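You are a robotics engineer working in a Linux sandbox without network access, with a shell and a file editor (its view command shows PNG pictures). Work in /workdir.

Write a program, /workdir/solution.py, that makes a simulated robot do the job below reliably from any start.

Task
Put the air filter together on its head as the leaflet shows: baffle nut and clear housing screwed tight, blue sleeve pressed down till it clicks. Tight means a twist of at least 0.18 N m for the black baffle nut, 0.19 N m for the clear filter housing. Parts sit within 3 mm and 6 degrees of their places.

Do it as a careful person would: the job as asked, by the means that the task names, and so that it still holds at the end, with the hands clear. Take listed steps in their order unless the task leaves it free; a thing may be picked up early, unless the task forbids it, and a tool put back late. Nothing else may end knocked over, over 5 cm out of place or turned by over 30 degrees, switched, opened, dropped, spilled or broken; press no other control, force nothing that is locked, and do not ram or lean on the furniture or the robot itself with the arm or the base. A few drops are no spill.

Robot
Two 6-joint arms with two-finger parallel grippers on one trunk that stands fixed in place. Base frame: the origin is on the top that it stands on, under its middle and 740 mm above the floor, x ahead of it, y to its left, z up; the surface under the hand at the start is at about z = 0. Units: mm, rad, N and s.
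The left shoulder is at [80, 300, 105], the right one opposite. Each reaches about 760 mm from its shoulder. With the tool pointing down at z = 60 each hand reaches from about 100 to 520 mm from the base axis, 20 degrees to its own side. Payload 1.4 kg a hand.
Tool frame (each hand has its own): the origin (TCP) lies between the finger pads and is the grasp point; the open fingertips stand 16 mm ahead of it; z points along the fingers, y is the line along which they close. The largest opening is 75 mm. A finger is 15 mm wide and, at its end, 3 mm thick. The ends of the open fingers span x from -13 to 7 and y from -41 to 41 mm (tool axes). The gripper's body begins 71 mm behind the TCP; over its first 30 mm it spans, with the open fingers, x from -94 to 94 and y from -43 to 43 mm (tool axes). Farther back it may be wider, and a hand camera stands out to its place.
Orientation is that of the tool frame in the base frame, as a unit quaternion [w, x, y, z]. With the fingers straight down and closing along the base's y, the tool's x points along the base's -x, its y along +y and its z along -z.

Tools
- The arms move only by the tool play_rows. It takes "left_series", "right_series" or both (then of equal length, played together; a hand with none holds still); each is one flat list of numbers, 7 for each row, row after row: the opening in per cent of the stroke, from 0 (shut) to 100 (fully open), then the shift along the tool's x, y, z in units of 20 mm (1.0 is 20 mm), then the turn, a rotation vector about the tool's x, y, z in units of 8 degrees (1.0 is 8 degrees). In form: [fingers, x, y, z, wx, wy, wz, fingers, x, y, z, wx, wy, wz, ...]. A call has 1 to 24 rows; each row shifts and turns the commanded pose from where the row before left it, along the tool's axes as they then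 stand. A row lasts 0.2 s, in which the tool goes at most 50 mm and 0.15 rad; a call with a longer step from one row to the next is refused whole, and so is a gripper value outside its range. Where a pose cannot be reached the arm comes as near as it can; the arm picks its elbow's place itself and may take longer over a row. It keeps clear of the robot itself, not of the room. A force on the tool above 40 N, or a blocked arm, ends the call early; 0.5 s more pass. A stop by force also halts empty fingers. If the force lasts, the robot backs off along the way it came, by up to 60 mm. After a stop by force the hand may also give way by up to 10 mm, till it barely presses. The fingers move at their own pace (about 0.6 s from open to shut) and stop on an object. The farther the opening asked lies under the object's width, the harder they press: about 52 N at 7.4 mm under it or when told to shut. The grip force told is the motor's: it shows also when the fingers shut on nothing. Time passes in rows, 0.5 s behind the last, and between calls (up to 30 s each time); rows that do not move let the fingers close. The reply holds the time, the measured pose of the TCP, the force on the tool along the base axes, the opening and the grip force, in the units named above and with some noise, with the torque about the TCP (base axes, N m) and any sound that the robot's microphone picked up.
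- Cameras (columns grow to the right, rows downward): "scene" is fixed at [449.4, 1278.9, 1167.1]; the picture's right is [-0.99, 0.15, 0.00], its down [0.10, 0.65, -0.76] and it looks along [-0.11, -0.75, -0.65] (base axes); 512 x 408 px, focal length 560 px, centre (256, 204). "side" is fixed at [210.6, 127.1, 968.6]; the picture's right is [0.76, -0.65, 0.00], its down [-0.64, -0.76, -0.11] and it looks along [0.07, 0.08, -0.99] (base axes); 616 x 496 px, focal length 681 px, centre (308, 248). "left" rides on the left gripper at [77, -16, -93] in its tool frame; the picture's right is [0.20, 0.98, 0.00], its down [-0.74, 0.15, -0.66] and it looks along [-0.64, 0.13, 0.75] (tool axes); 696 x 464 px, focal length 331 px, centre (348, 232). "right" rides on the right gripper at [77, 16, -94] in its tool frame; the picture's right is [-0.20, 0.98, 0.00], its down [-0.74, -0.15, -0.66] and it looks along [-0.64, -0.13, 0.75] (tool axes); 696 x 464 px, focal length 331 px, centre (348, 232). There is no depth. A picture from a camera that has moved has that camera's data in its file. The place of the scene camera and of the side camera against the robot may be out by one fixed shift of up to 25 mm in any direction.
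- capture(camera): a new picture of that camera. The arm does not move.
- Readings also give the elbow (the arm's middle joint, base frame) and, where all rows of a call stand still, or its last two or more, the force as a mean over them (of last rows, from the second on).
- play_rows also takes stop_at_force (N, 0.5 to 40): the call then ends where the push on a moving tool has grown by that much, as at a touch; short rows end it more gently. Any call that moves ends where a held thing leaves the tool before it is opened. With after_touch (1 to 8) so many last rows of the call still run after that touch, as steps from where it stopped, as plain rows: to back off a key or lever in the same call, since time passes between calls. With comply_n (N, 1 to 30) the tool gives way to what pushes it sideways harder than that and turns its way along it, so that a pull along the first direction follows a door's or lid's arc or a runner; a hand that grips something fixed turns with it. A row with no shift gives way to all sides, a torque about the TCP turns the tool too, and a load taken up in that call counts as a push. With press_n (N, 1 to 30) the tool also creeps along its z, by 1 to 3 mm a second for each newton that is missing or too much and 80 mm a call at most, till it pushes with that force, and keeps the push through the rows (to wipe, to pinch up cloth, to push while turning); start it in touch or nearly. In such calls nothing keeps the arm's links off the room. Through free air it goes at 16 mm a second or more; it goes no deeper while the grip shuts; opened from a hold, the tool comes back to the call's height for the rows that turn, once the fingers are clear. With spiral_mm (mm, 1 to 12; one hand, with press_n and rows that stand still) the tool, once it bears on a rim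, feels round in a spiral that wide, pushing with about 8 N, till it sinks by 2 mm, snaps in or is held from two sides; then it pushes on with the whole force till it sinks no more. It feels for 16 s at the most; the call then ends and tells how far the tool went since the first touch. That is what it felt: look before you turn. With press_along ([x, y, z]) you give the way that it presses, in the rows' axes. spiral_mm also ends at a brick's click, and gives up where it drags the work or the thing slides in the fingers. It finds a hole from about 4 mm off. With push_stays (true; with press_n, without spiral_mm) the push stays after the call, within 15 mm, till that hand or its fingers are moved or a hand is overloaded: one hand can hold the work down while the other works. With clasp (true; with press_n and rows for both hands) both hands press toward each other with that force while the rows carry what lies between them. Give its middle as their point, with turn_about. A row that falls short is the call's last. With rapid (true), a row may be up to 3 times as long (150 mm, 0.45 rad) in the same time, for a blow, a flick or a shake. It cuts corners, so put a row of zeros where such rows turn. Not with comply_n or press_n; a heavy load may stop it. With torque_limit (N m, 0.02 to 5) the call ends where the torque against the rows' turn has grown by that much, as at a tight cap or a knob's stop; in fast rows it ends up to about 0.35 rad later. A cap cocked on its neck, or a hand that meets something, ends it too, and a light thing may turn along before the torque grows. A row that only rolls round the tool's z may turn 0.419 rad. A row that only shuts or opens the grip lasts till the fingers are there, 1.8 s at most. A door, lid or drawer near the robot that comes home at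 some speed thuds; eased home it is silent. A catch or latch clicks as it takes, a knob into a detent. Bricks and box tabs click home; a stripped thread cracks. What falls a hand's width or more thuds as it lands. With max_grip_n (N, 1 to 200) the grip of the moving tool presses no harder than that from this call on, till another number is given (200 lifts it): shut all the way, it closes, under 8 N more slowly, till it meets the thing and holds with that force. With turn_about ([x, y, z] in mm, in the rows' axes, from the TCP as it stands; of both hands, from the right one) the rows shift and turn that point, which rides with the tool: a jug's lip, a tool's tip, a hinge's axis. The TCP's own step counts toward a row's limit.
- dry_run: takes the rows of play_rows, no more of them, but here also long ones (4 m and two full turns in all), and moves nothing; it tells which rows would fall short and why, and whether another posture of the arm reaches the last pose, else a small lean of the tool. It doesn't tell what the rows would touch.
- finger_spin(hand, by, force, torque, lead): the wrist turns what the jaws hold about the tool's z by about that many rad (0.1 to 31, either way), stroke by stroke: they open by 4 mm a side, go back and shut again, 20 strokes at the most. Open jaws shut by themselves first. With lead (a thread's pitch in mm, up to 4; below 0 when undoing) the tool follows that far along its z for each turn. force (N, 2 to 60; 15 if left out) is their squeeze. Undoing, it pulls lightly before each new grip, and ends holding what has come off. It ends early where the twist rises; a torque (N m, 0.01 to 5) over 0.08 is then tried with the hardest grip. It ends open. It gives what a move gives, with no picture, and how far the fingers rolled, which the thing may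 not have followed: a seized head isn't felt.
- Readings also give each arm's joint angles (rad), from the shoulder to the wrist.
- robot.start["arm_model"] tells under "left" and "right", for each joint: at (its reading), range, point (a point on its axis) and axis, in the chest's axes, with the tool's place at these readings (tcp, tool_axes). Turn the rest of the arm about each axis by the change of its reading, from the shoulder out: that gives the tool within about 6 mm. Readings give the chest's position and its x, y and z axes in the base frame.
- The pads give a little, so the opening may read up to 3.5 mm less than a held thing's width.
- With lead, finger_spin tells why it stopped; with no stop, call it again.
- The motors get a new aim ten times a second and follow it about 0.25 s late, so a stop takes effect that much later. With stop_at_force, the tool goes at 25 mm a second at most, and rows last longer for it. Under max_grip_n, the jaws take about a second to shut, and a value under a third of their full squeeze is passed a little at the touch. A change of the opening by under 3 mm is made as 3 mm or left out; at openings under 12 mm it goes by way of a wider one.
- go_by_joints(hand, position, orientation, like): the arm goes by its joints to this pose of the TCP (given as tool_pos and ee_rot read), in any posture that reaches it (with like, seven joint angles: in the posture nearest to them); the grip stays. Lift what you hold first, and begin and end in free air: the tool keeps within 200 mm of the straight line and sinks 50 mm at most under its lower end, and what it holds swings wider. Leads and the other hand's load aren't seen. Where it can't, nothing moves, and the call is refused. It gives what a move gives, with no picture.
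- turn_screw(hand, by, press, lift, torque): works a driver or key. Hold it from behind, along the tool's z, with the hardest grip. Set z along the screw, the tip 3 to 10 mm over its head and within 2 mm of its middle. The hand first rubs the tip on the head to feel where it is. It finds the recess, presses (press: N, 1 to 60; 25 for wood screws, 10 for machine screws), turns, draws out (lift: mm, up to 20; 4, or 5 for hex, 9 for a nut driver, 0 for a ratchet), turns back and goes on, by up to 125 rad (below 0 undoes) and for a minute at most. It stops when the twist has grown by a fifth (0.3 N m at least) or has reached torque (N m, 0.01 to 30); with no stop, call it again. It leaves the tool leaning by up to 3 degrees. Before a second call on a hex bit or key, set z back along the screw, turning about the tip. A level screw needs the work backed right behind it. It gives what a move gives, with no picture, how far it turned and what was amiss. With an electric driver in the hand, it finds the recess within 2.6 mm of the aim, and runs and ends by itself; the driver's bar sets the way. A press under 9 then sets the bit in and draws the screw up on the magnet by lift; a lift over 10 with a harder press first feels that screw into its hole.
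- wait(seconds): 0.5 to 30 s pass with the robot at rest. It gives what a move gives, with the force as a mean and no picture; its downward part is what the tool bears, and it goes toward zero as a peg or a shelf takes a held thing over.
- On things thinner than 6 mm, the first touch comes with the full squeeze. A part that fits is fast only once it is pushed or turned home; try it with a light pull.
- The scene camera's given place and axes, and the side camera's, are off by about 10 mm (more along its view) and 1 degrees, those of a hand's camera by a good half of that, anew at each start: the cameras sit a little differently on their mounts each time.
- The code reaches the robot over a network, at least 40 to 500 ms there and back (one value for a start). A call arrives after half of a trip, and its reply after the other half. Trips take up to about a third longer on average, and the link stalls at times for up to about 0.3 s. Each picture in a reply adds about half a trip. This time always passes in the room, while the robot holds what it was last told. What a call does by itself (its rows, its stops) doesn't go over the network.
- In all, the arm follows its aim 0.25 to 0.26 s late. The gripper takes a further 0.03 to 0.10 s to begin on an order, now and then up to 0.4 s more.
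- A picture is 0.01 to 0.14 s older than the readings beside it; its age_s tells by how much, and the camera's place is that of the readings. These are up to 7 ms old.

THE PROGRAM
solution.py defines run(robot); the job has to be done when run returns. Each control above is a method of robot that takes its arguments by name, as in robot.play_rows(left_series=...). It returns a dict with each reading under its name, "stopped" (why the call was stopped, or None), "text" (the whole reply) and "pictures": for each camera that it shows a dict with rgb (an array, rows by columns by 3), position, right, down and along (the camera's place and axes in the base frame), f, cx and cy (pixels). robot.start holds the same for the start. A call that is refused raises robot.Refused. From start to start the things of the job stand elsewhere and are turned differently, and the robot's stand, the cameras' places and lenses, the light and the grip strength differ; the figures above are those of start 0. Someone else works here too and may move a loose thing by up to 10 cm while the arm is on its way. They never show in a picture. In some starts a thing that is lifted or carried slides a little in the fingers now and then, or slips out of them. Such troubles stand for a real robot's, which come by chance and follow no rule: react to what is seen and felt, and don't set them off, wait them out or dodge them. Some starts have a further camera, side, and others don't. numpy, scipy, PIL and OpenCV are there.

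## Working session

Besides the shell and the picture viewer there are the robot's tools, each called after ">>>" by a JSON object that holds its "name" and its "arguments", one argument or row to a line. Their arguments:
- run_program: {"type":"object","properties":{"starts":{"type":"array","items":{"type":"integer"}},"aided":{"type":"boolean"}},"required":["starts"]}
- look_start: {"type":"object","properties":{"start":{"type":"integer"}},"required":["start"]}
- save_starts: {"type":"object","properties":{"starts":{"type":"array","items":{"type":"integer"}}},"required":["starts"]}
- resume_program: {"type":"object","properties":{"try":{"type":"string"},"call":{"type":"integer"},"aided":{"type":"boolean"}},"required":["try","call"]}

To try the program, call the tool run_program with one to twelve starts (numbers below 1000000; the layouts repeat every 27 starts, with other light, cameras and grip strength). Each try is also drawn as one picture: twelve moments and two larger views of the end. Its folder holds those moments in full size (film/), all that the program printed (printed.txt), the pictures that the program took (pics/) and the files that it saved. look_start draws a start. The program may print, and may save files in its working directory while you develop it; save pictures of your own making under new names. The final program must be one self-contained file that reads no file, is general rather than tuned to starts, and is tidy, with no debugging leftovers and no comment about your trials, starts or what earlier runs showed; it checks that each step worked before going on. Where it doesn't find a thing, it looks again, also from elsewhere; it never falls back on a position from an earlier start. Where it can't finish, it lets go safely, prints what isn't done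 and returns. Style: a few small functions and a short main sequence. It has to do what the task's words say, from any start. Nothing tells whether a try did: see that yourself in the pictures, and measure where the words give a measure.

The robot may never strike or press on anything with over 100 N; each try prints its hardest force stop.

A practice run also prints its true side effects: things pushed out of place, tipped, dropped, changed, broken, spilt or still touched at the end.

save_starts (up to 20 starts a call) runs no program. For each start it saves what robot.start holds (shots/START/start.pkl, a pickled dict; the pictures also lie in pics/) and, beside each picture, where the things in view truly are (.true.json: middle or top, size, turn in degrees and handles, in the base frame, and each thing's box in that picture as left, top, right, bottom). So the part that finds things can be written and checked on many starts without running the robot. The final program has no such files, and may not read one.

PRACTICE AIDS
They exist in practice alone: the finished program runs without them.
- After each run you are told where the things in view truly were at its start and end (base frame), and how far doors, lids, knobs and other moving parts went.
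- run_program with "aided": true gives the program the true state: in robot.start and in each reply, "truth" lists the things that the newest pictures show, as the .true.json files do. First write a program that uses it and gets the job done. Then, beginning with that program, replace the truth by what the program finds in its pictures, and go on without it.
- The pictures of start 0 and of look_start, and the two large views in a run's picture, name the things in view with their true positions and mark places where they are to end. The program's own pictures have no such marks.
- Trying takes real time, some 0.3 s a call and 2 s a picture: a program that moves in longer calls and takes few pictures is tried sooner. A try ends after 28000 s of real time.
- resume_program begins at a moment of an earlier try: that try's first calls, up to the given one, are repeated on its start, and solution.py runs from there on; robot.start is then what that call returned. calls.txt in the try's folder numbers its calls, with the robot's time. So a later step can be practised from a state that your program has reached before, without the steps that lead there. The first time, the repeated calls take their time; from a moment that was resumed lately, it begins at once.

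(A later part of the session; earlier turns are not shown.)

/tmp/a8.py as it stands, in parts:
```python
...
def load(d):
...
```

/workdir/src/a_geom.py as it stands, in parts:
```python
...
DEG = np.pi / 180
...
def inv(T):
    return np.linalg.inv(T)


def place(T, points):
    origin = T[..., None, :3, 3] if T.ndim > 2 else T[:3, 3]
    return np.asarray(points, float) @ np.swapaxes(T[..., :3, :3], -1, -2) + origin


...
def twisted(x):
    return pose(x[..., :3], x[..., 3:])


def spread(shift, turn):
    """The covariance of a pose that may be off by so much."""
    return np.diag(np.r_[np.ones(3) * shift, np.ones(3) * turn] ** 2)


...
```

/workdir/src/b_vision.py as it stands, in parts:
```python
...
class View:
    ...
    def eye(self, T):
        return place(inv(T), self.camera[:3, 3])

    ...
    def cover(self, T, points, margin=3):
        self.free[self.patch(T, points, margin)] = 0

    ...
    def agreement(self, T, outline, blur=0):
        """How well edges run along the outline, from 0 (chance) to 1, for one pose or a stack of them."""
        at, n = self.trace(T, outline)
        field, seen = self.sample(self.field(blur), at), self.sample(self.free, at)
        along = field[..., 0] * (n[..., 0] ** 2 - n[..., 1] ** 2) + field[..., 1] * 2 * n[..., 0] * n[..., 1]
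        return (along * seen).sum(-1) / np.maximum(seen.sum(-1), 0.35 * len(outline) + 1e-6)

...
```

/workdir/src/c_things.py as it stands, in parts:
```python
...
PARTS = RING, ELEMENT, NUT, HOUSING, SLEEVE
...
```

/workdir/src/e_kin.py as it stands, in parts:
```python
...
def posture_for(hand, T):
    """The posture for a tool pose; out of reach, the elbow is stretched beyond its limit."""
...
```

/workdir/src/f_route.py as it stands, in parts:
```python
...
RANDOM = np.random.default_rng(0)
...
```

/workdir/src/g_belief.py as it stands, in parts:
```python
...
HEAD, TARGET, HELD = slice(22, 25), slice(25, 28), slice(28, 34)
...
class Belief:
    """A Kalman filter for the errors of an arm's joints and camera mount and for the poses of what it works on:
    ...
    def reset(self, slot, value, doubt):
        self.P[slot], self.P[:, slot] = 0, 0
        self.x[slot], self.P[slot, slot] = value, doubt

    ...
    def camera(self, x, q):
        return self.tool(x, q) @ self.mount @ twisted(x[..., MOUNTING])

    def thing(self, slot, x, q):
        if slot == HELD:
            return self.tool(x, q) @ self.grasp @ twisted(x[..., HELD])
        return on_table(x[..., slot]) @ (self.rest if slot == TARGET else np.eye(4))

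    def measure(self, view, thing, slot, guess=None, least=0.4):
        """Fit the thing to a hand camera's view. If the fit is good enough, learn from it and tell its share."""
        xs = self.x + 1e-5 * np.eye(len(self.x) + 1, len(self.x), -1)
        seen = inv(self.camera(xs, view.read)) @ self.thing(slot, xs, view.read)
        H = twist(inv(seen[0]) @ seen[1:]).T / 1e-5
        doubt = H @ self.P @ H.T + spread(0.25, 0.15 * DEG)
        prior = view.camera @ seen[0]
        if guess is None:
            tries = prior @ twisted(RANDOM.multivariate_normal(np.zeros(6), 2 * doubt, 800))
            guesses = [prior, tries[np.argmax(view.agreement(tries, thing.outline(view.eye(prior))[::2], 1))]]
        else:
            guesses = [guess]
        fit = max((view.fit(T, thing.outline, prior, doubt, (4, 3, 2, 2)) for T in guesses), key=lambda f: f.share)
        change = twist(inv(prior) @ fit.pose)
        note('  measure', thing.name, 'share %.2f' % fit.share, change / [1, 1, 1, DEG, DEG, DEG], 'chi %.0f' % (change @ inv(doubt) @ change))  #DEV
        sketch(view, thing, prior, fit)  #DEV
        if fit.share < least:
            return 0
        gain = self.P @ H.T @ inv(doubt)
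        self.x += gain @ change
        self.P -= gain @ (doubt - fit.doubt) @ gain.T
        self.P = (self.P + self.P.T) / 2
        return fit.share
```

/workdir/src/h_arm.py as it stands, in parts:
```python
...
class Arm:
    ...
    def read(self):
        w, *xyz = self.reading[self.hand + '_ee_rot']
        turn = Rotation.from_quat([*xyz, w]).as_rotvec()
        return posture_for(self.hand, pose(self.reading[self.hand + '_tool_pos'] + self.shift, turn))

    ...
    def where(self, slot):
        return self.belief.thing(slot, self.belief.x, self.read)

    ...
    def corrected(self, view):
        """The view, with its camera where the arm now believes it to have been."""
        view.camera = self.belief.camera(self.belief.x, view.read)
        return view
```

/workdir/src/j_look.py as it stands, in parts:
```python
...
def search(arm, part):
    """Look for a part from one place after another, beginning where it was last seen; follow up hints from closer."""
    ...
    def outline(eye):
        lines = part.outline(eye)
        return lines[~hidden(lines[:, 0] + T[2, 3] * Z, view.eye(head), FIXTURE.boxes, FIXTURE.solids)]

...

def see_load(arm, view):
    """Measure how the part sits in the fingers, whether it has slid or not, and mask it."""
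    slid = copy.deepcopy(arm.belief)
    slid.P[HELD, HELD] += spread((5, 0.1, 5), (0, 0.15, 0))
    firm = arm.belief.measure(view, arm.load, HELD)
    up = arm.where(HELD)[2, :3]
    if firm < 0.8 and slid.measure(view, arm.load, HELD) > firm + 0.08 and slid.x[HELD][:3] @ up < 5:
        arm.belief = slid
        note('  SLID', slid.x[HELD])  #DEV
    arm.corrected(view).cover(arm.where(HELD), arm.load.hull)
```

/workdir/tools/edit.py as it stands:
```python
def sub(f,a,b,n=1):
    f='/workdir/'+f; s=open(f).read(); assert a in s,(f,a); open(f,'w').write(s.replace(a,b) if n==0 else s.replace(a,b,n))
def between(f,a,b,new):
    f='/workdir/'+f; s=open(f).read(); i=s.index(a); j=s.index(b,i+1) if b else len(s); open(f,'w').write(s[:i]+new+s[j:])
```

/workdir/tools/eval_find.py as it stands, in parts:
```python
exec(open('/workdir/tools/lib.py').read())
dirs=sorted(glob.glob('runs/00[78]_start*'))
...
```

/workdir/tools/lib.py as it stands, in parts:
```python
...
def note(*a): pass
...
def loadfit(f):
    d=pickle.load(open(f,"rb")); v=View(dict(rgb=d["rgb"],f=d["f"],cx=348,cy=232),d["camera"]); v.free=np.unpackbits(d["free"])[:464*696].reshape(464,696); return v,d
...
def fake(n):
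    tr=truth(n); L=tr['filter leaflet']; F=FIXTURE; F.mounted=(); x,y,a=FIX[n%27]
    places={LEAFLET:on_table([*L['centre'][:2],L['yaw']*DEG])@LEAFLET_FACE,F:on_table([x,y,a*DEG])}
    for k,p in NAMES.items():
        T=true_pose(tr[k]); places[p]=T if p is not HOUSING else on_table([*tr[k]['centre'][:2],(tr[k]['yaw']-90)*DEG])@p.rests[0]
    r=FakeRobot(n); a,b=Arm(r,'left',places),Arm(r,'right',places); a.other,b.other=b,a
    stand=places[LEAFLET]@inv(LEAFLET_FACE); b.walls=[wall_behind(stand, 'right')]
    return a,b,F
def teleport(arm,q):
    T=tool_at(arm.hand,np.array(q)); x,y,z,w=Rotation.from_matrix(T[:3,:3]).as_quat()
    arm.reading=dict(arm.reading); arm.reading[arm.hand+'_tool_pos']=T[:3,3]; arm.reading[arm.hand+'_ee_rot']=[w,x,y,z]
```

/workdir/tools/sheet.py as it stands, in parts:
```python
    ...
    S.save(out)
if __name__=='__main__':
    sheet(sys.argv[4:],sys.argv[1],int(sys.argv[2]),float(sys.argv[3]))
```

View /workdir/view/s.png

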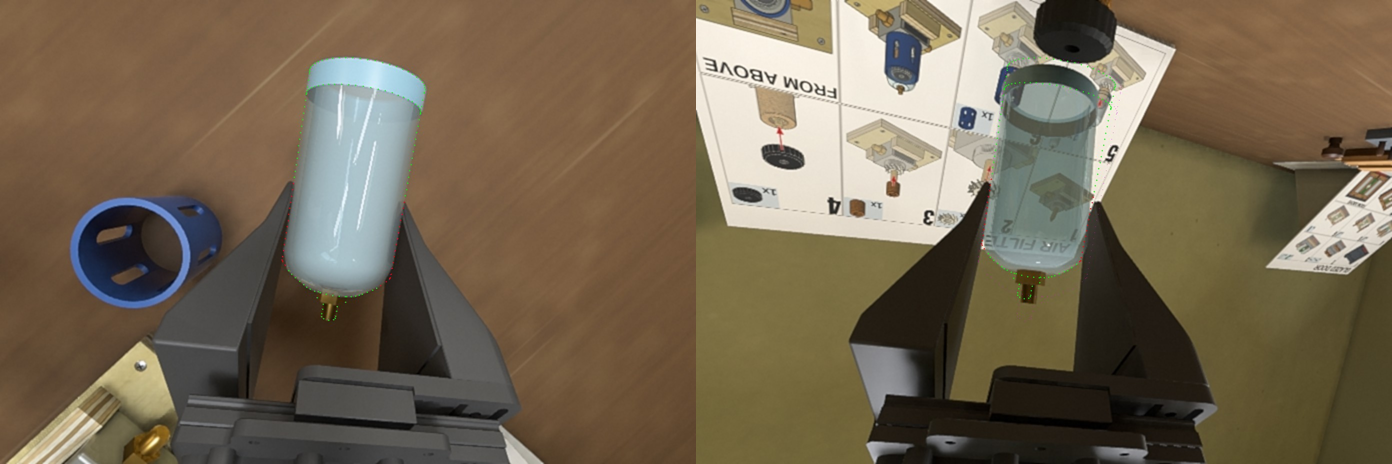

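```bash
cd /workdir && cat > /tmp/b1.py <<'EOF'
import glob,re,collections,numpy as np
S=collections.defaultdict(list)
for d in sorted(glob.glob('runs/04[34568]_*')):
    n=d.split('start')[1]; cur=None; last=None
    for l in open(d+'/log.txt'):
        m=re.match(r'CHECKPOINT over_(\w+)',l)
        if m: cur=m[1]; last=None
        m=re.search(r'rel \[(.*?)\]',l)
        if m and cur: last=np.array(m[1].split(),float)
        if cur and l.startswith('way out') and last is not None: S[cur].append((np.hypot(*last[:2]),last[2],n)); cur=None
for k,v in S.items():
    v.sort(); print(k,len(v),'median %.1f'%v[len(v)//2][0],' '.join(f'{a:.1f}@{z:.0f}/{n}' for a,z,n in v[-6:]),'| z max',sorted(round(z) for a,z,n in v)[-5:])
EOF
python3 /tmp/b1.py; grep -h SLID runs/04[34568]_*/log.txt | sed -E 's/ +/ /g' | tr '\n' ';'
```

```text
ring 60 median 0.8 1.5@66/337 1.7@62/343 1.7@67/332 1.8@66/318 2.4@67/334 3.0@64/329 | z max [67, 67, 67, 67, 68]
element 60 median 0.7 1.4@76/360 1.5@80/334 1.6@77/334 1.7@76/321 2.0@76/318 3.6@76/352 | z max [77, 78, 78, 78, 80]
nut 60 median 1.1 1.9@109/352 1.9@112/334 2.0@111/314 2.5@110/360 2.7@111/358 3.0@110/309 | z max [112, 112, 112, 112, 112]
housing 61 median 0.9 2.7@75/303 3.2@74/358 3.3@74/357 5.4@66/334 15.6@60/345 25.0@82/360 | z max [74, 74, 75, 75, 82]
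sleeve 60 median 0.9 1.7@57/322 1.8@57/355 1.8@57/315 1.9@57/334 2.1@56/321 2.4@57/310 | z max [57, 58, 58, 58, 58]
 SLID [ 1.08 0.03 -2.85 0. -0.03 0. ]; SLID [ 1.2 0.43 -4.42 0. -0.04 0. ]; SLID [-3.47 0.33 -0.78 0. -0.05 -0. ]; SLID [ 0.52 0.14 -0.45 -0. -0. -0. ]; SLID [ 1.4 0.13 -0.14 -0. 0.03 0. ]; SLID [ 1.73 0.01 -0.21 0. 0.01 -0. ]; SLID [ 0.93 0.16 -0.87 -0. 0.03 -0. ]; SLID [-1.36 0.31 -0.22 0. 0.01 0. ]; SLID [-1.7 0.14 0.46 -0. -0.01 0. ]; SLID [-1.23 0.46 -3.14 0. 0.03 0. ]; SLID [ 0.85 0.68 -2.59 0. 0. 0. ]; SLID [ 3.32 0.19 0.18 0.01 -0.04 0. ]; SLID [-1.35 -0.06 -0.3 -0. 0.02 0. ]; SLID [ 0.55 -0.04 0.95 -0. 0. 0. ]; SLID [-0.26 0.03 -2.19 0. 0.03 0. ]; SLID [-0.14 -0.19 0.62 0. 0.02 -0. ]; SLID [ 1.69 0.08 -0.45 0. -0.02 0. ]; SLID [ 4.07 -0.34 -0.29 -0. -0.05 -0. ]; SLID [-1.37 0.2 -1.45 0. -0.03 -0. ]; SLID [ 0.21 0.19 -0.77 0. -0.08 0. ]; SLID [-8.94 0.08 -0.87 -0. -0.01 -0. ]; SLID [-4.68 -0.19 -1.41 -0.01 0.03 -0. ]; SLID [-3.11 0.46 -2.74 -0. -0.08 -0. ]; SLID [-15.07 -0.25 -0.27 -0. 0.22 -0. ]; SLID [-4.39 -0.47 -1.22 -0. 0.08 -0. ]; SLID [-0.23 -0.38 -2.91 -0. -0. -0. ]; SLID [ 1.07 -0.09 0.04 0. -0.02 0. ]; SLID [ 1.46 0.33 0.03 -0. -0.01 0. ]; SLID [ 2.01 -0.14 0.79 -0.01 0.01 0. ]; SLID [ 0.74 0.12 -1.08 -0. 0.06 0. ]; SLID [ 2.64 0.17 -0.59 0. -0.02 0. ]; SLID [ 0.72 0.16 0.95 -0. -0.11 -0. ]; SLID [ 1.88 0.54 -1.48 0. 0.05 0. ]; SLID [ 1.93 -0.07 0.04 -0. -0.02 0. ];
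```

```bash
cd /workdir && cat > /tmp/e1.py <<'EOF'
exec(open('/workdir/tools/edit.py').read())
between('src/j_look.py', 'def see_load(', None, '''def see_load(arm, view):
    """Measure how the part sits in the fingers, where it may have slid or swung, and mask it. Tells if it is seen."""
    slid, pads = copy.deepcopy(arm.belief), place(inv(arm.where(HELD)) @ arm.tool, 8 * Z)
    swing = 0.2 * np.r_[np.cross(pads, Y), Y]
    slid.P[HELD, HELD] += spread((5, 0.1, 5), 0) + np.outer(swing, swing)
    firm = arm.belief.measure(view, arm.load, HELD)
    loose = firm < 0.8 and slid.measure(view, arm.load, HELD, tries=5000)
    rise = place(slid.thing(HELD, slid.x, view.read), pads)[2] - place(arm.where(HELD), pads)[2]
    if loose > firm + 0.08 and rise < 5:
        arm.belief = slid
        note('  SLID', slid.x[HELD])  #DEV
    arm.corrected(view).cover(arm.where(HELD), arm.load.hull)
    return firm > 0 or arm.belief is slid
''')
sub('src/g_belief.py', "guess=None, least=0.4):", "guess=None, least=0.4, tries=800):")
sub('src/g_belief.py', """            tries = prior @ twisted(RANDOM.multivariate_normal(np.zeros(6), 2 * doubt, 800))
            guesses = [prior, tries[np.argmax(view.agreement(tries, thing.outline(view.eye(prior))[::2], 1))]]
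""", """            poses = prior @ twisted(RANDOM.multivariate_normal(np.zeros(6), 2 * doubt, tries))
            guesses = [prior, poses[np.argmax(view.agreement(poses, thing.outline(view.eye(prior))[::2], 1))]]
""")
EOF
python3 /tmp/e1.py; cat > /tmp/b2.py <<'EOF'
exec(open('/workdir/tools/lib.py').read())
import re,time
from multiprocessing import Pool
BY={p.name.split()[-1]:p for p in PARTS}
def held(d):
    n=0; holding=False; prev=''; out=[]; L=open(d+'/log.txt').read().split('\n')
    for i,l in enumerate(L):
        if 'max_grip_n=45' in l: holding=True
        if 'max_grip_n=60' in l or 'slipped' in l: holding=False
        if l.startswith(('  measure','INSPECT','  side')):
            m=re.match(r'  measure \w+ (\w+) share ([\d.]+)',l)
            if m and holding and m[1]!='head' and not prev.startswith('  measure'): out.append((glob.glob(f'{d}/fits/*_{n:03d}_{m[1]}.pkl')[0],m[1],'SLID' in L[i+2]))
            n+=1
        prev=l
    return out
def setup(f,name):
    d=f.split('/fits')[0]; v,s=loadfit(f); mount=pickle.load(open(d+'/ck_survey.pkl','rb'))['arms'][0]['belief']['mount']
    a,b,F=fake(0); B=a.belief; B.x[:]=0; B.P[:]=0; B.mount=mount; tool=v.camera@inv(mount); teleport(a,posture_for('left',tool)); v.read=a.read
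    B.grasp=inv(tool)@s['prior']; B.reset(HELD,0,spread((1,.5,1),np.array([.5,1,.01])*DEG)); a.load=BY[name]; return a,v
def one(job):
    f,name,was=job; a,v=setup(f,name); B=a.belief; shares=[]
    m=Belief.measure
    def spy(self,*p,**k): r=m(self,*p,**k); shares.append(r); return r
    Belief.measure=spy; t=time.time(); seen=see_load(a,v); Belief.measure=m
    return f,name,was,a.belief is not B,seen,shares,a.belief.x[HELD]/[1,1,1,DEG,DEG,DEG],time.time()-t
if __name__=='__main__':
    jobs=[j for d in sorted(glob.glob('runs/04[568]_*')) for j in held(d)]; print(len(jobs))
    with Pool(2) as P: R=P.map(one,jobs)
    pickle.dump(R,open('/tmp/b2.pkl','wb')); print('time',np.mean([r[-1] for r in R]), 'old',sum(r[2] for r in R),'new',sum(r[3] for r in R))
    for r in R:
        if not r[4] or (r[3] and np.abs(r[6]).max()>3) or (r[2] and not r[3]): print(r[0][5:-4].replace('/fits/',' '),'was',int(r[2]),'now',int(r[3]),'seen',int(r[4]),np.round(r[5],2),r[6][[0,2,4]].round(1))
EOF
time python3 /tmp/b2.py
```

```text
555
time 0.17190022468566896 old 18 new 14
045_start333 227_062_housing was 1 now 0 seen 1 [0.77 0.77] [ 1.  -0.2 -1.3]
045_start334 334_078_sleeve was 0 now 1 seen 1 [0.51 0.78] [ 0.5 -4.  -0.2]
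045_start335 198_055_housing was 1 now 1 seen 1 [0.57 0.84] [ 4.2 -0.3 -2.8]
045_start338 053_021_ring was 0 now 1 seen 1 [0.65 0.86] [-18.8  -8.8  44.6]
046_start334 103_028_element was 0 now 0 seen 0 [0 0] [0. 0. 0.]
046_start334 129_039_element was 1 now 1 seen 1 [0.65 0.79] [ 0.7  0.3 -4.7]
046_start334 133_042_element was 1 now 1 seen 1 [0.75 0.89] [ 1.7  0.7 -3.2]
046_start334 257_065_housing was 1 now 1 seen 1 [0.   0.63] [-9.3 -0.9  0.2]
046_start340 210_059_housing was 1 now 0 seen 1 [0.66 0.69] [-3.3  0.7 -0.1]
046_start343 041_014_ring was 1 now 0 seen 1 [0.65 0.55] [-3.4 -0.6 -0.5]
046_start345 192_059_housing was 1 now 0 seen 1 [0.55 0.44] [ 0.4 -0.6 -0.2]
046_start347 192_055_housing was 1 now 0 seen 1 [0.41 0.45] [ 0.2 -0.4  0.5]
046_start347 196_058_housing was 1 now 0 seen 1 [0.47 0.53] [ 1.6  0.5 -1.1]
046_start350 116_050_nut was 0 now 1 seen 1 [0.53 0.71] [ 3.  -1.8 -1.3]
048_start348 071_029_element was 1 now 0 seen 1 [0.75 0.79] [ 0.4 -0.4 -0.1]
048_start348 203_058_housing was 1 now 0 seen 1 [0.56 0.57] [ 1.6  0.1 -0.2]
048_start352 140_049_nut was 1 now 0 seen 1 [0.65 0.7 ] [ 0.5 -0.4  1.7]
048_start355 056_019_ring was 1 now 1 seen 1 [0.49 0.76] [ 0.7  0.1 -6.2]
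048_start356 232_062_housing was 1 now 0 seen 1 [0.6  0.57] [ 0.8 -0.5  0.5]
048_start358 203_064_housing was 1 now 0 seen 1 [0.81] [ 1.7 -1.  -1.2]
048_start360 239_063_housing was 0 now 1 seen 1 [0.   0.72] [ 30.1  -1.9 -18.9]
048_start360 242_066_housing was 0 now 1 seen 1 [0.  0.7] [ 30.2  -1.9 -19.1]
real	0m51.364s
user	1m35.380s
sys	0m3.630s
```

```bash
cd /workdir && ls && wc -l src/*.py && grep -n "def see_load" -A60 src/j_look.py
```

```text
old
pics
resume.txt
runs
shots
solution.py
src
start0
tools
view
   82 src/a_geom.py
  182 src/b_vision.py
  140 src/c_things.py
  133 src/d_find.py
  113 src/e_kin.py
   45 src/f_route.py
   79 src/g_belief.py
  153 src/h_arm.py
  136 src/i_plan.py
  207 src/j_look.py
  291 src/k_steps.py
   46 src/z_main.py
 1607 total
195:def see_load(arm, view):
196-    """Measure how the part sits in the fingers, where it may have slid or swung, and mask it. Tells if it is seen."""
197-    slid, pads = copy.deepcopy(arm.belief), place(inv(arm.where(HELD)) @ arm.tool, 8 * Z)
198-    swing = 0.2 * np.r_[np.cross(pads, Y), Y]
199-    slid.P[HELD, HELD] += spread((5, 0.1, 5), 0) + np.outer(swing, swing)
200-    firm = arm.belief.measure(view, arm.load, HELD)
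201-    loose = firm < 0.8 and slid.measure(view, arm.load, HELD, tries=5000)
202-    rise = place(slid.thing(HELD, slid.x, view.read), pads)[2] - place(arm.where(HELD), pads)[2]
203-    if loose > firm + 0.08 and rise < 5:
204-        arm.belief = slid
205-        note('  SLID', slid.x[HELD])  #DEV
206-    arm.corrected(view).cover(arm.where(HELD), arm.load.hull)
207-    return firm > 0 or arm.belief is slid
```

```bash
cd /workdir && cat src/k_steps.py src/z_main.py
```

```text
# ---------------------------------------------------------------- taking and setting down

def clasp(arm, part, force):
    arm.grip(0, force)
    if abs(arm.opening - 2 * part.radius) > 6:
        release(arm, part)
        raise Trouble('the fingers missed it')


def take(arm, part, T):
    """Grip the part, which stands at T between the fingers, as the arm's load."""
    clasp(arm, part, 45)
    held = inv(arm.tool) @ T
    arm.belief.grasp = frame(held[:3, 3] * [1, 0, 1], held[:3, 2] * [1, 0, 1], held[:3, 0] * [1, 0, 1])
    arm.belief.reset(HELD, 0, spread((1.2, 0.6, 1.2), np.array([0.7, 1.5, 0.01]) * DEG))
    arm.load = part


def release(arm, part):
    arm.grip(gape(part))
    arm.withdraw()


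def holding_at(arm, T):
    """The tool's pose that brings the load to T."""
    return T @ inv(arm.where(HELD)) @ arm.tool


def pick(arm, part, tilt, spin):
    """Take the part off the table, looking at it again and again on the way."""
    grasp, expected = spun(np.eye(4), spin) @ grasp_of(part, tilt), arm.places[part]
    arm.grip(gape(part) + 14 * (part is NUT and expected[2, 2] == 0))
    arm.travel(posture_for(arm.hand, backed(expected @ grasp, HOVER)))
    sighting = confirm(arm.look(), part, expected)
    note('  confirm %.2f' % sighting.score, sighting.pose[:3, 3]); keep(sighting.view, part, sighting)  #DEV
    if sighting.score < 0.5:
        del arm.places[part]
        raise Trouble('it is no longer in its place')
    learn_place(arm, part, sighting)
    if np.linalg.norm(twist(inv(expected) @ arm.places[part]) * [1, 1, 1, 100, 100, 100]) > 14:
        raise Trouble('it stands elsewhere')
    for distance in (28, 8):
        arm.settle(backed(arm.where(TARGET) @ grasp, distance), 1.5)
        if not arm.belief.measure(arm.look(), part, TARGET):
            arm.withdraw()
            raise Trouble('it has been moved')
    arm.settle(arm.where(TARGET) @ grasp)
    take(arm, part, spun(arm.where(TARGET), spin))
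    del arm.places[part]
    lifted = backed(arm.tool, HOVER)
    arm.slide(raised(arm.tool, 10))
    arm.slide(lifted, 25)
    see_load(arm, arm.look())


def set_down(arm, spots):
    """Set the load down gently on the first of the spots that the hand can serve."""
    part, grasp = arm.load, (inv(arm.where(HELD)) @ arm.tool)[None]
    for lift, spot in itertools.product((2, 10, 25), spots):
        merit = reach_merits(arm, part, raised(spot, lift), grasp)[0]
        if merit.max() > -np.inf:
            break
    else:
        raise Trouble('there is no place to set it down')
    spot = spun(spot, SPINS[merit.argmax()])
    arm.travel(posture_for(arm.hand, raised(holding_at(arm, spot), 50)))
    see_load(arm, arm.look())
    arm.settle(raised(holding_at(arm, spot), 10 + lift), 2)
    arm.press(2, 8)
    arm.places[part], part.last_seen = spot, spot[:3, 3]
    release(arm, part)


def drag(arm, part):
    """Pull a part that no grasp reaches over the table with the shut fingers."""
    expected, (touch, shift) = arm.places[part], plan_drag(arm, part)
    note('DRAG', touch[:3, 2:].T, shift)  #DEV
    arm.grip(0, 20)
    arm.travel(posture_for(arm.hand, raised(touch, 40)))
    sighting = confirm(arm.look(), part, expected)
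    note('  confirm %.2f' % sighting.score, sighting.pose[:3, 3]); keep(sighting.view, part, sighting)  #DEV
    if sighting.score > SURE:
        learn_place(arm, part, sighting)
        moved = middle_of(part, arm.places[part]) - middle_of(part, expected)
        arm.settle(pose(moved + 10 * Z) @ touch, 2)
        arm.press(3, 6)
        arm.follow(posture_for(arm.hand, pose(np.outer(SHARES, shift)) @ arm.tool), 8, **arm.pressing(3))
        arm.slide(raised(arm.tool, 50))
        part.last_seen = part.last_seen + shift


def clear_away(arm):
    """Set down what the hand still holds, and raise it."""
    try:
        if arm.load:
            set_down(arm, free_spots(arm, arm.load))
        arm.travel(HIGH)
    except (Trouble, arm.robot.Refused) as trouble:
        print(f'The {arm.hand} hand stays where it is: {trouble}')


def make_move(move, part):
    pick(move.arm, part, move.tilt, move.spin)
    if move.spot is not None:
        set_down(move.arm, [move.spot] + free_spots(move.arm, part))


def hand_over(move, part):
    """Let the idle arm calibrate itself, make the move and get out of the way again."""
    try:
        wake(move.arm)
        move.arm.belief.put(HEAD, move.arm.places[FIXTURE])
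        calibrate(move.arm)
        make_move(move, part)
    finally:
        clear_away(move.arm)


def fetch(arm, part):
    """Take the part for the head; where no grasp serves for both, first bring it to a better place."""
    move = plan_move(arm, part, arm)
    if move.merit == -np.inf:
        arm.travel(HIGH)
        arm.other.travel(HIGH)
        move = plan_move(arm, part, arm)
    if move.merit == -np.inf:
        move = plan_move(arm.other, part, arm)
    note('PLAN', move.arm.hand, part.name, '%.1f' % move.merit, 'tilt %.0f' % (move.tilt / DEG), '' if move.spot is None else move.spot[:3, 2:].T)  #DEV
    if move.merit == -np.inf:
        try:
            drag(arm, part)
        finally:
            del arm.places[part]
    elif move.arm is arm:
        make_move(move, part)
    else:
        hand_over(move, part)


# ---------------------------------------------------------------- work at the head

def stance(arm):
    """Where the load's lower face is, in the fixture's frame."""
    return (inv(arm.where(HEAD)) @ arm.where(HELD))[:3, 3]


def over_stud(arm, spin, height):
    """The tool's pose that holds the load on the stud's axis."""
    return holding_at(arm, spun(raised(arm.where(HEAD), height), spin))


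def align(arm, spin):
    """Bring the load onto the stud's axis above the stack, checked by sight."""
    for _ in range(4):
        view = arm.look()
        see_load(arm, view)
        see_head(arm, view)
        note('align miss', stance(arm))  #DEV
        miss = (stance(arm) - arm.load.entry * Z) * [1, 1, 0.3]
        if np.linalg.norm(miss) < 1.5 and angle(arm.where(HELD)[:3, 2], Z) < 2 * DEG:
            return
        arm.settle(over_stud(arm, spin, arm.load.entry))


def lower(arm, spin):
    """Lower the load to its guide in short steps, each making up for the drift of the last, unless it is held up."""
    lag = 0
    while stance(arm)[2] > arm.load.touch + 1 and lag < 6:
        goal = max(stance(arm)[2] - 5, (stance(arm)[2] + 3 * arm.load.touch) / 4 - 0.5)
        arm.slide(over_stud(arm, spin, goal), 6)
        lag = 0.7 * lag + stance(arm)[2] - goal


def sink(arm):
    """Let the load down until it is home or bears on something."""
    before = np.inf
    while arm.load.seat + 1.5 < stance(arm)[2] < before - 1.5:
        before = stance(arm)[2]
        arm.press(4, min(24, 2 + int((before - arm.load.seat) / 2.5)))


def coax(arm):
    """While the load is held up on the stud's shoulder, draw it toward the axis under light pressure."""
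    for _ in range(4):
        if stance(arm)[2] > arm.load.caught:
            inward = unit((arm.where(HEAD) - arm.where(HELD))[:3, 3] * [1, 1, 0])
            arm.follow(posture_for(arm.hand, pose(np.outer(3 * SHARES, inward)) @ arm.tool), 0.7, **arm.pressing(2))
    sink(arm)


def start_thread(arm):
    """Give the load a first turn under light pressure, and try by a pull whether its thread has caught."""
    axis = arm.where(HELD)
    arm.follow(posture_for(arm.hand, spun(axis, -FIRST_TURN * SHARES) @ inv(axis) @ arm.tool), **arm.pressing(3))
    before = stance(arm)[2]
    arm.press(-5, 3)
    if stance(arm)[2] > before + 3.5:
        raise Trouble('its thread did not catch')


def insert(arm):
    """Put the load on the head and let go of it."""
    part = arm.load
    if np.hypot(*stance(arm)[:2]) < 30:
        arm.slide(raised(arm.tool, part.entry + 3 - stance(arm)[2]), 8)
    merit = head_merits(arm, part, (inv(arm.where(HELD)) @ arm.tool)[None])[0]
    if merit.max() == -np.inf:
        return set_down(arm, free_spots(arm, part))
    spin, part.was_at_head = SPINS[merit.argmax()], True
    arm.travel(posture_for(arm.hand, over_stud(arm, spin, part.entry + 3)))
    align(arm, spin)
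    checkpoint('over_' + part.name.split()[-1], arm, spin=spin)  #DEV
    lower(arm, spin)
    if part is not HOUSING:
        sink(arm)
    if part in (RING, ELEMENT) and stance(arm)[2] > part.caught:
        coax(arm)
    if part is NUT or stance(arm)[2] > part.caught:
        arm.press(5, 2, spiral_mm=4)
        sink(arm)
    if stance(arm)[2] > part.caught:
        raise Trouble('it did not go on')
    if part is NUT:
        start_thread(arm)
    on_head(part, True)
    release(arm, part)


def reach_onto_head(arm, part, height):
    """Bring the open fingers round a part on the head; returns the tool's poses along its longest clockwise stroke."""
    tilt, first, length = plan_stroke(arm, part, raised(arm.where(HEAD), height))
    note('STROKE', tilt / DEG, length / DEG)  #DEV
    if length < 0.5:
        raise Trouble('there is no room to grip it')
    stroke = spun(pose(height * Z), first - length * np.linspace(0, 1, 21)) @ grasp_of(part, tilt)
    if part is SLEEVE:
        stroke = stroke[10:]
    arm.grip(gape(part))
    way_in = arm.way_out(posture_for(arm.hand, arm.where(HEAD) @ stroke[0]))[::-1]
    arm.travel(way_in[0])
    arm.follow(way_in, 20)
    arm.settle(arm.where(HEAD) @ stroke[0], 2)
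    see_head(arm, arm.look())
    arm.settle(arm.where(HEAD) @ stroke[0], 1.5)
    return arm.where(HEAD) @ stroke


def take_off_head(arm, part, height):
    """Take hold of a part that sits badly on the head."""
    grasp = reach_onto_head(arm, part, height)[0]
    take(arm, part, frame(arm.where(HEAD)[:3, 3] + height * Z, Z, np.cross(grasp[:3, 1], Z)))
    on_head(part, False)


def turn_once(arm, part, stroke, force, pace, torque):
    """Grip, turn along the stroke and go back open. Tells whether the torque stopped the turn."""
    clasp(arm, part, force)
    stopped = arm.follow(posture_for(arm.hand, stroke[1:]), pace, torque_limit=torque)
    arm.grip(gape(part))
    reached = np.argmin(np.linalg.norm(turn_of(inv(stroke) @ arm.tool), axis=1))
    arm.follow(posture_for(arm.hand, stroke[reached::-1]), 42)
    arm.settle(stroke[0], 2)
    return 'torque' in (stopped or '')


def screw_tight(arm, part):
    """Run the part down its thread in quick strokes and tighten it in a slow one. Tells whether it is tight."""
    stroke = reach_onto_head(arm, part, part.seat + 1)
    checkpoint('stroke_' + part.name.split()[-1], arm, stroke=stroke)  #DEV
    tight = any(turn_once(arm, part, stroke, force=25, pace=35, torque=SNUG)
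                and turn_once(arm, part, stroke, force=60, pace=12, torque=TIGHT) for _ in range(20))
    arm.withdraw()
    return tight


def press_home(arm, part):
    """Press the part down, harder and harder, until it is heard to click. Tells whether it was."""
    def clicked():
        return 'snap' in arm.sounds or 'click' in arm.sounds

    if not clicked():
        reach_onto_head(arm, part, part.seat + 1)
        clasp(arm, part, 60)
        for force in (10, 15, 20, 25, 30):
            if not clicked():
                arm.press(force, 4)
        arm.press(1, 6)
        release(arm, part)
    return clicked()


# ---------------------------------------------------------------- the job

def mount(arm, part):
    """Do whatever the part needs next, until it is fast and seen to be home."""
    fasten = {NUT: screw_tight, HOUSING: screw_tight, SLEEVE: press_home}.get(part)
    fast, arm.sounds = fasten is None, ''
    for _ in range(30):
        try:
            if arm.load:
                insert(arm)
            elif part in arm.places:
                fetch(arm, part)
            elif not part.was_at_head or (height := inspect(arm, part)) is None:
                locate(arm, part)
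            elif fast and abs(height - part.seat) < 3:
                return
            elif fasten and height < part.caught:
                fast = fasten(arm, part)
            else:
                take_off_head(arm, part, height)
        except (Trouble, arm.robot.Refused) as trouble:
            print(f'{part.name}: {trouble}')
            part.setbacks += 1
            note('TROUBLE', part.name, trouble)  #DEV
    raise Trouble(f'the {part.name} could not be mounted')


def run(robot):
    places, to_do = {}, list(PARTS)
    left, right = Arm(robot, 'left', places), Arm(robot, 'right', places)
    left.other, right.other = right, left
    try:
        fresh = not resumed(left, to_do)  #DEV
        wake(left)
        survey(left)
        fresh and checkpoint('survey', left)  #DEV
        while to_do:
            _NOW[0] = PARTS.index(to_do[0])  #DEV
            mount(left, to_do[0])
            to_do.pop(0)
            _NOW[0] += 1; checkpoint('done_' + PARTS[_NOW[0] - 1].name.split()[-1], left)  #DEV
    except Exception as trouble:
        print(f'Giving up, as {trouble}. Not done:', ', '.join(part.name for part in to_do))
    clear_away(left)
```

```bash
cd /workdir && cat /tmp/b2.py; cat src/j_look.py
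```

```text
exec(open('/workdir/tools/lib.py').read())
import re,time
from multiprocessing import Pool
BY={p.name.split()[-1]:p for p in PARTS}
def held(d):
    n=0; holding=False; prev=''; out=[]; L=open(d+'/log.txt').read().split('\n')
    for i,l in enumerate(L):
        if 'max_grip_n=45' in l: holding=True
        if 'max_grip_n=60' in l or 'slipped' in l: holding=False
        if l.startswith(('  measure','INSPECT','  side')):
            m=re.match(r'  measure \w+ (\w+) share ([\d.]+)',l)
            if m and holding and m[1]!='head' and not prev.startswith('  measure'): out.append((glob.glob(f'{d}/fits/*_{n:03d}_{m[1]}.pkl')[0],m[1],'SLID' in L[i+2]))
            n+=1
        prev=l
    return out
def setup(f,name):
    d=f.split('/fits')[0]; v,s=loadfit(f); mount=pickle.load(open(d+'/ck_survey.pkl','rb'))['arms'][0]['belief']['mount']
    a,b,F=fake(0); B=a.belief; B.x[:]=0; B.P[:]=0; B.mount=mount; tool=v.camera@inv(mount); teleport(a,posture_for('left',tool)); v.read=a.read
    B.grasp=inv(tool)@s['prior']; B.reset(HELD,0,spread((1,.5,1),np.array([.5,1,.01])*DEG)); a.load=BY[name]; return a,v
def one(job):
    f,name,was=job; a,v=setup(f,name); B=a.belief; shares=[]
    m=Belief.measure
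    def spy(self,*p,**k): r=m(self,*p,**k); shares.append(r); return r
    Belief.measure=spy; t=time.time(); seen=see_load(a,v); Belief.measure=m
    return f,name,was,a.belief is not B,seen,shares,a.belief.x[HELD]/[1,1,1,DEG,DEG,DEG],time.time()-t
if __name__=='__main__':
    jobs=[j for d in sorted(glob.glob('runs/04[568]_*')) for j in held(d)]; print(len(jobs))
    with Pool(2) as P: R=P.map(one,jobs)
    pickle.dump(R,open('/tmp/b2.pkl','wb')); print('time',np.mean([r[-1] for r in R]), 'old',sum(r[2] for r in R),'new',sum(r[3] for r in R))
    for r in R:
        if not r[4] or (r[3] and np.abs(r[6]).max()>3) or (r[2] and not r[3]): print(r[0][5:-4].replace('/fits/',' '),'was',int(r[2]),'now',int(r[3]),'seen',int(r[4]),np.round(r[5],2),r[6][[0,2,4]].round(1))


# ---------------------------------------------------------------- looking round

LOOKOUT, SWEEPS = (-0.05, 1.29, 1.48, 0.93, 2.0), ((-55, -35, -15, 5, 30), (17, -5, -25, -45))
SEARCH_POINTS = grid((170, 350, 530), (-220, -40, 140, 320, 500), [0])
HINT, SURE, CERTAIN = 0.15, 0.4, 0.7


def wake(arm):
    """Raise the hand, and calibrate its camera against the fingers at three openings."""
    arm.travel(HIGH)
    fits = []
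    for aperture in (75, 52, 28):
        arm.grip(aperture)
        fits.append(fit_mount(arm.picture(), arm.hand, arm.opening))
    arm.belief.mount = max(fits, key=lambda fit: fit[1])[0]
    note('mount', np.array([f[1] for f in fits]))  #DEV


def viewpoints(arm, point, distance, leans=(0, 0.6)):
    """Free postures from which the hand camera looks down on the point, past the fingers; the nearest first."""
    side, lean, roll = (RANDOM.uniform(*ends, (2500, 1)) for ends in ((0, 2 * np.pi), leans, (0, 2 * np.pi)))
    cameras = pose(point, side * Z) @ pose(turn=lean * X) @ pose(turn=roll * Z) @ DOWN @ pose(-distance * Z, -0.3 * X)
    q = posture_for(arm.hand, cameras @ inv(arm.belief.mount))
    q = q[arm.slack(q) > 0.08]
    if len(q):
        q = q[clearance(arm.hand, q, arm.carried(), arm.bodies() + [ABOVE_PARTS]) > 30]
    return q[np.argsort(np.linalg.norm(q - arm.posture, axis=1))]


def look_aslant(arm, point, axis=Z):
    """Look at the point from nearby, at a slant to the vertical and to the axis."""
    for distance in (200, 240, 300):
        postures = viewpoints(arm, point, distance, (0.6, 0.9))
        eyes = (tool_at(arm.hand, postures) @ arm.belief.mount)[:, :3, 3]
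        for posture in postures[np.abs(unit(eyes - point) @ axis) > 0.55][:1]:
            arm.travel(posture)
            return arm.look()
    return arm.look()


def see_head(arm, view):
    arm.belief.measure(view, FIXTURE, HEAD, least=0.5)
    arm.places[FIXTURE] = arm.where(HEAD)


def learn_head(arm, sighting):
    """Learn from a sighting of the fixture, which looks the same after half a turn, where it and the arm stand."""
    guess = spun(sighting.pose, np.pi * (sighting.pose[:3, 0] @ arm.where(HEAD)[:3, 0] < 0))
    arm.belief.measure(sighting.view, FIXTURE, HEAD, guess, 0.5)
    arm.rebase()
    arm.places[FIXTURE] = arm.where(HEAD)
    note('   head', arm.belief.x[HEAD] / [1, 1, DEG], 'shift', arm.shift)  #DEV


def calibrate(arm):
    """Look at the fixture from three sides, to learn the errors of the joints."""
    postures = viewpoints(arm, arm.places[FIXTURE][:3, 3] + 30 * Z, 270)
    for roll in (1.6, 0, -1.6):
        arm.travel(postures[np.argmin(np.abs(postures[:, 5] - roll) + np.abs(postures[:, 4] - np.pi / 2))])
        sighting = find(arm.look(), FIXTURE, np.eye(4), 90, arm.places[FIXTURE][:3, 3])
        if sighting.score > SURE:
            learn_head(arm, sighting)


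def sight(arm, view, part, rests):
    """The best sighting of the part in a view, leaving out all else that is known to stand there."""
    own = [(ARM_FOOT, pose(BASES[arm.hand])), (ARM_LINK, links(arm.hand, view.read)[0])]
    arm.corrected(view)
    view.known = np.any([view.patch(T, piece) for body, T in arm.bodies(part) + own for piece in pieces(body)], 0)
    sighting = max((find(view, part, rest, 520 + 40 * min(part.setbacks, 6)) for rest in rests), key=lambda s: s.score)
    keep(view, part, sighting)  #DEV
    note('  sight', part.name, '%.2f' % sighting.score, sighting.pose[:3, 3] if sighting.score else '', sighting.rest[2, 2])  #DEV
    return sighting


def learn_place(arm, part, sighting):
    """Make a sighted part the arm's target."""
    T, rest = sighting.pose, sighting.rest
    if is_round(part, rest):
        T = frame(T[:3, 3], T[:3, 2], rest[:3, 0])
    arm.belief.rest = rest
    arm.belief.put(TARGET, T @ inv(rest), 1e-3 if is_round(part, rest) else 0.2)
    arm.belief.measure(sighting.view, part, TARGET, T, 0.3)
    arm.places[part] = arm.where(TARGET)
    part.last_seen = arm.places[part][:3, 3]
    note('   at', part.name, place(arm.places[part], part.height / 2 * Z))  #DEV


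def sweep(arm):
    """Views of the table from high up, more of them if the fixture is not clear, and its sightings, the best first."""
    arm.grip(0, 5)
    views, sightings = [], []
    for swings in SWEEPS:
        for swing in swings:
            arm.follow(np.array([[swing * DEG, *LOOKOUT]]))
            views.append(arm.look())
            sightings.append(find(views[-1], FIXTURE, np.eye(4)))
        sightings.sort(key=lambda s: -s.score)
        note('fixture', np.array([s.score for s in sightings]))  #DEV
        if sightings[0].score > SURE:
            break
    if sightings[0].score < SURE / 2:
        raise Trouble('the filter head was not found')
    return views, sightings


def wall_behind(stand, hand):
    """The wall behind the leaflet's stand, taken to be as near as it can be while the raised arm is free of it."""
    arm = place(inv(stand), [BASES[hand], tool_at(hand, HIGH)[:3, 3]])
    return WALL, stand @ pose(max(165, arm[:, 1].max() + 100) * Y)


def survey(arm):
    """Place the fixture, the parts and the leaflet, and the wall behind that, which the other arm stands near."""
    views, sightings = sweep(arm)
    arm.belief.put(HEAD, sightings[0].pose)
    for sighting in sightings[:max(1, sum(s.score > SURE for s in sightings))]:
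        arm.belief.moved(1.0)
        learn_head(arm, sighting)
    fixed = [View(picture) for name, picture in arm.robot.start['pictures'].items() if name not in BASES]
    stand = find_leaflet([arm.corrected(view) for view in views], fixed)
    arm.places[LEAFLET] = stand @ LEAFLET_FACE
    arm.other.walls = [wall_behind(stand, arm.other.hand)]
    calibrate(arm)
    for part in reversed(PARTS):
        sighting = max((sight(arm, view, part, part.rests[:1]) for view in views), key=lambda s: s.score)
        if sighting.score > SURE:
            arm.belief.moved(1.0)
            learn_place(arm, part, sighting)
    note('leaflet', (arm.places[LEAFLET] @ inv(LEAFLET_FACE))[:3, 3], 'head', arm.belief.x[HEAD] / [1, 1, DEG], 'offsets', arm.belief.x[OFFSET] / DEG)  #DEV


def search(arm, part):
    """Look for a part from one place after another, beginning where it was last seen; follow up hints from closer."""
    near, hints = part.last_seen * [1, 1, 0], []
    looks = [(point, 300) for point in [near] + sorted(SEARCH_POINTS, key=lambda point: np.linalg.norm(point - near))]
    while looks and len(hints) < 40:
        postures = viewpoints(arm, *looks.pop(0))
        if len(postures):
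            arm.travel(postures[RANDOM.integers(len(postures) // 3 + 1)])
            sighting = sight(arm, arm.look(), part, part.rests)
            if sighting.score > HINT:
                middle = place(sighting.pose, part.height / 2 * Z) * [1, 1, 0]
                hints.append((middle, sighting))
                alike = [seen for there, seen in hints if np.linalg.norm(there - middle) < 25]
                best = max(alike, key=lambda s: s.score)
                if best.score > SURE and sum(seen.score for seen in alike) > CERTAIN:
                    return best
                looks[:0] = [(middle, 190 + part.height), (middle, 300)] * (len(alike) < 3)
    arm.other.travel(HIGH)
    raise Trouble('it is nowhere to be seen')


def locate(arm, part):
    """Find a part that is not where it was. The nut may have fallen either way round."""
    sighting = search(arm, part)
    on_head(part, False)
    learn_place(arm, part, sighting)
    if part is NUT:
        view = look_aslant(arm, part.last_seen, sighting.pose[:3, 2])
        learn_place(arm, part, right_way_round(view, arm.places[part]))


def fit_on_head(view, head, part, tries):
    """The best fit of the part, partly hidden by the fixture, from the likeliest of these poses on the head."""
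    def outline(eye):
        lines = part.outline(eye)
        return lines[~hidden(lines[:, 0] + T[2, 3] * Z, view.eye(head), FIXTURE.boxes, FIXTURE.solids)]

    on_head(part, False)
    T = tries[np.argmax(view.agreement(tries, part.outline(view.eye(raised(head, part.seat))), 1))]
    fit = view.fit(T, outline, T, spread((0.8, 0.8, 3), 1.5 * DEG), (4, 3, 2, 2))
    on_head(part, True)
    note('INSPECT', part.name, '%.2f' % fit.share, twist(inv(head) @ fit.pose) / [1, 1, 1, DEG, DEG, DEG])  #DEV
    sketch(view, part, T, fit)  #DEV
    return fit


def inspect(arm, part):
    """How high the part stands on the head, square or askew, seen at a slant; None if it is not seen there."""
    on_head(part, True)
    view = look_aslant(arm, arm.places[FIXTURE][:3, 3] + (part.seat + part.height / 2) * Z)
    see_head(arm, view)
    head = arm.where(HEAD)
    square = raised(head, np.arange(part.seat - 4, part.entry))
    askew = RANDOM.choice(square, 5000) @ twisted(RANDOM.normal(0, [2.5, 2.5, 0.3, 0.05, 0.05, 0], (5000, 6)))
    for tries, least in ((square, SURE), (askew, SURE + 0.08)):
        fit = fit_on_head(arm.corrected(view), head, part, tries)
        if fit.share > least:
            return fit.pose[2, 3]


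def see_load(arm, view):
    """Measure how the part sits in the fingers, where it may have slid or swung, and mask it. Tells if it is seen."""
    slid, pads = copy.deepcopy(arm.belief), place(inv(arm.where(HELD)) @ arm.tool, 8 * Z)
    swing = 0.2 * np.r_[np.cross(pads, Y), Y]
    slid.P[HELD, HELD] += spread((5, 0.1, 5), 0) + np.outer(swing, swing)
    firm = arm.belief.measure(view, arm.load, HELD)
    loose = firm < 0.8 and slid.measure(view, arm.load, HELD, tries=5000)
    rise = place(slid.thing(HELD, slid.x, view.read), pads)[2] - place(arm.where(HELD), pads)[2]
    if loose > firm + 0.08 and rise < 5:
        arm.belief = slid
        note('  SLID', slid.x[HELD])  #DEV
    arm.corrected(view).cover(arm.where(HELD), arm.load.hull)
    return firm > 0 or arm.belief is slid
```

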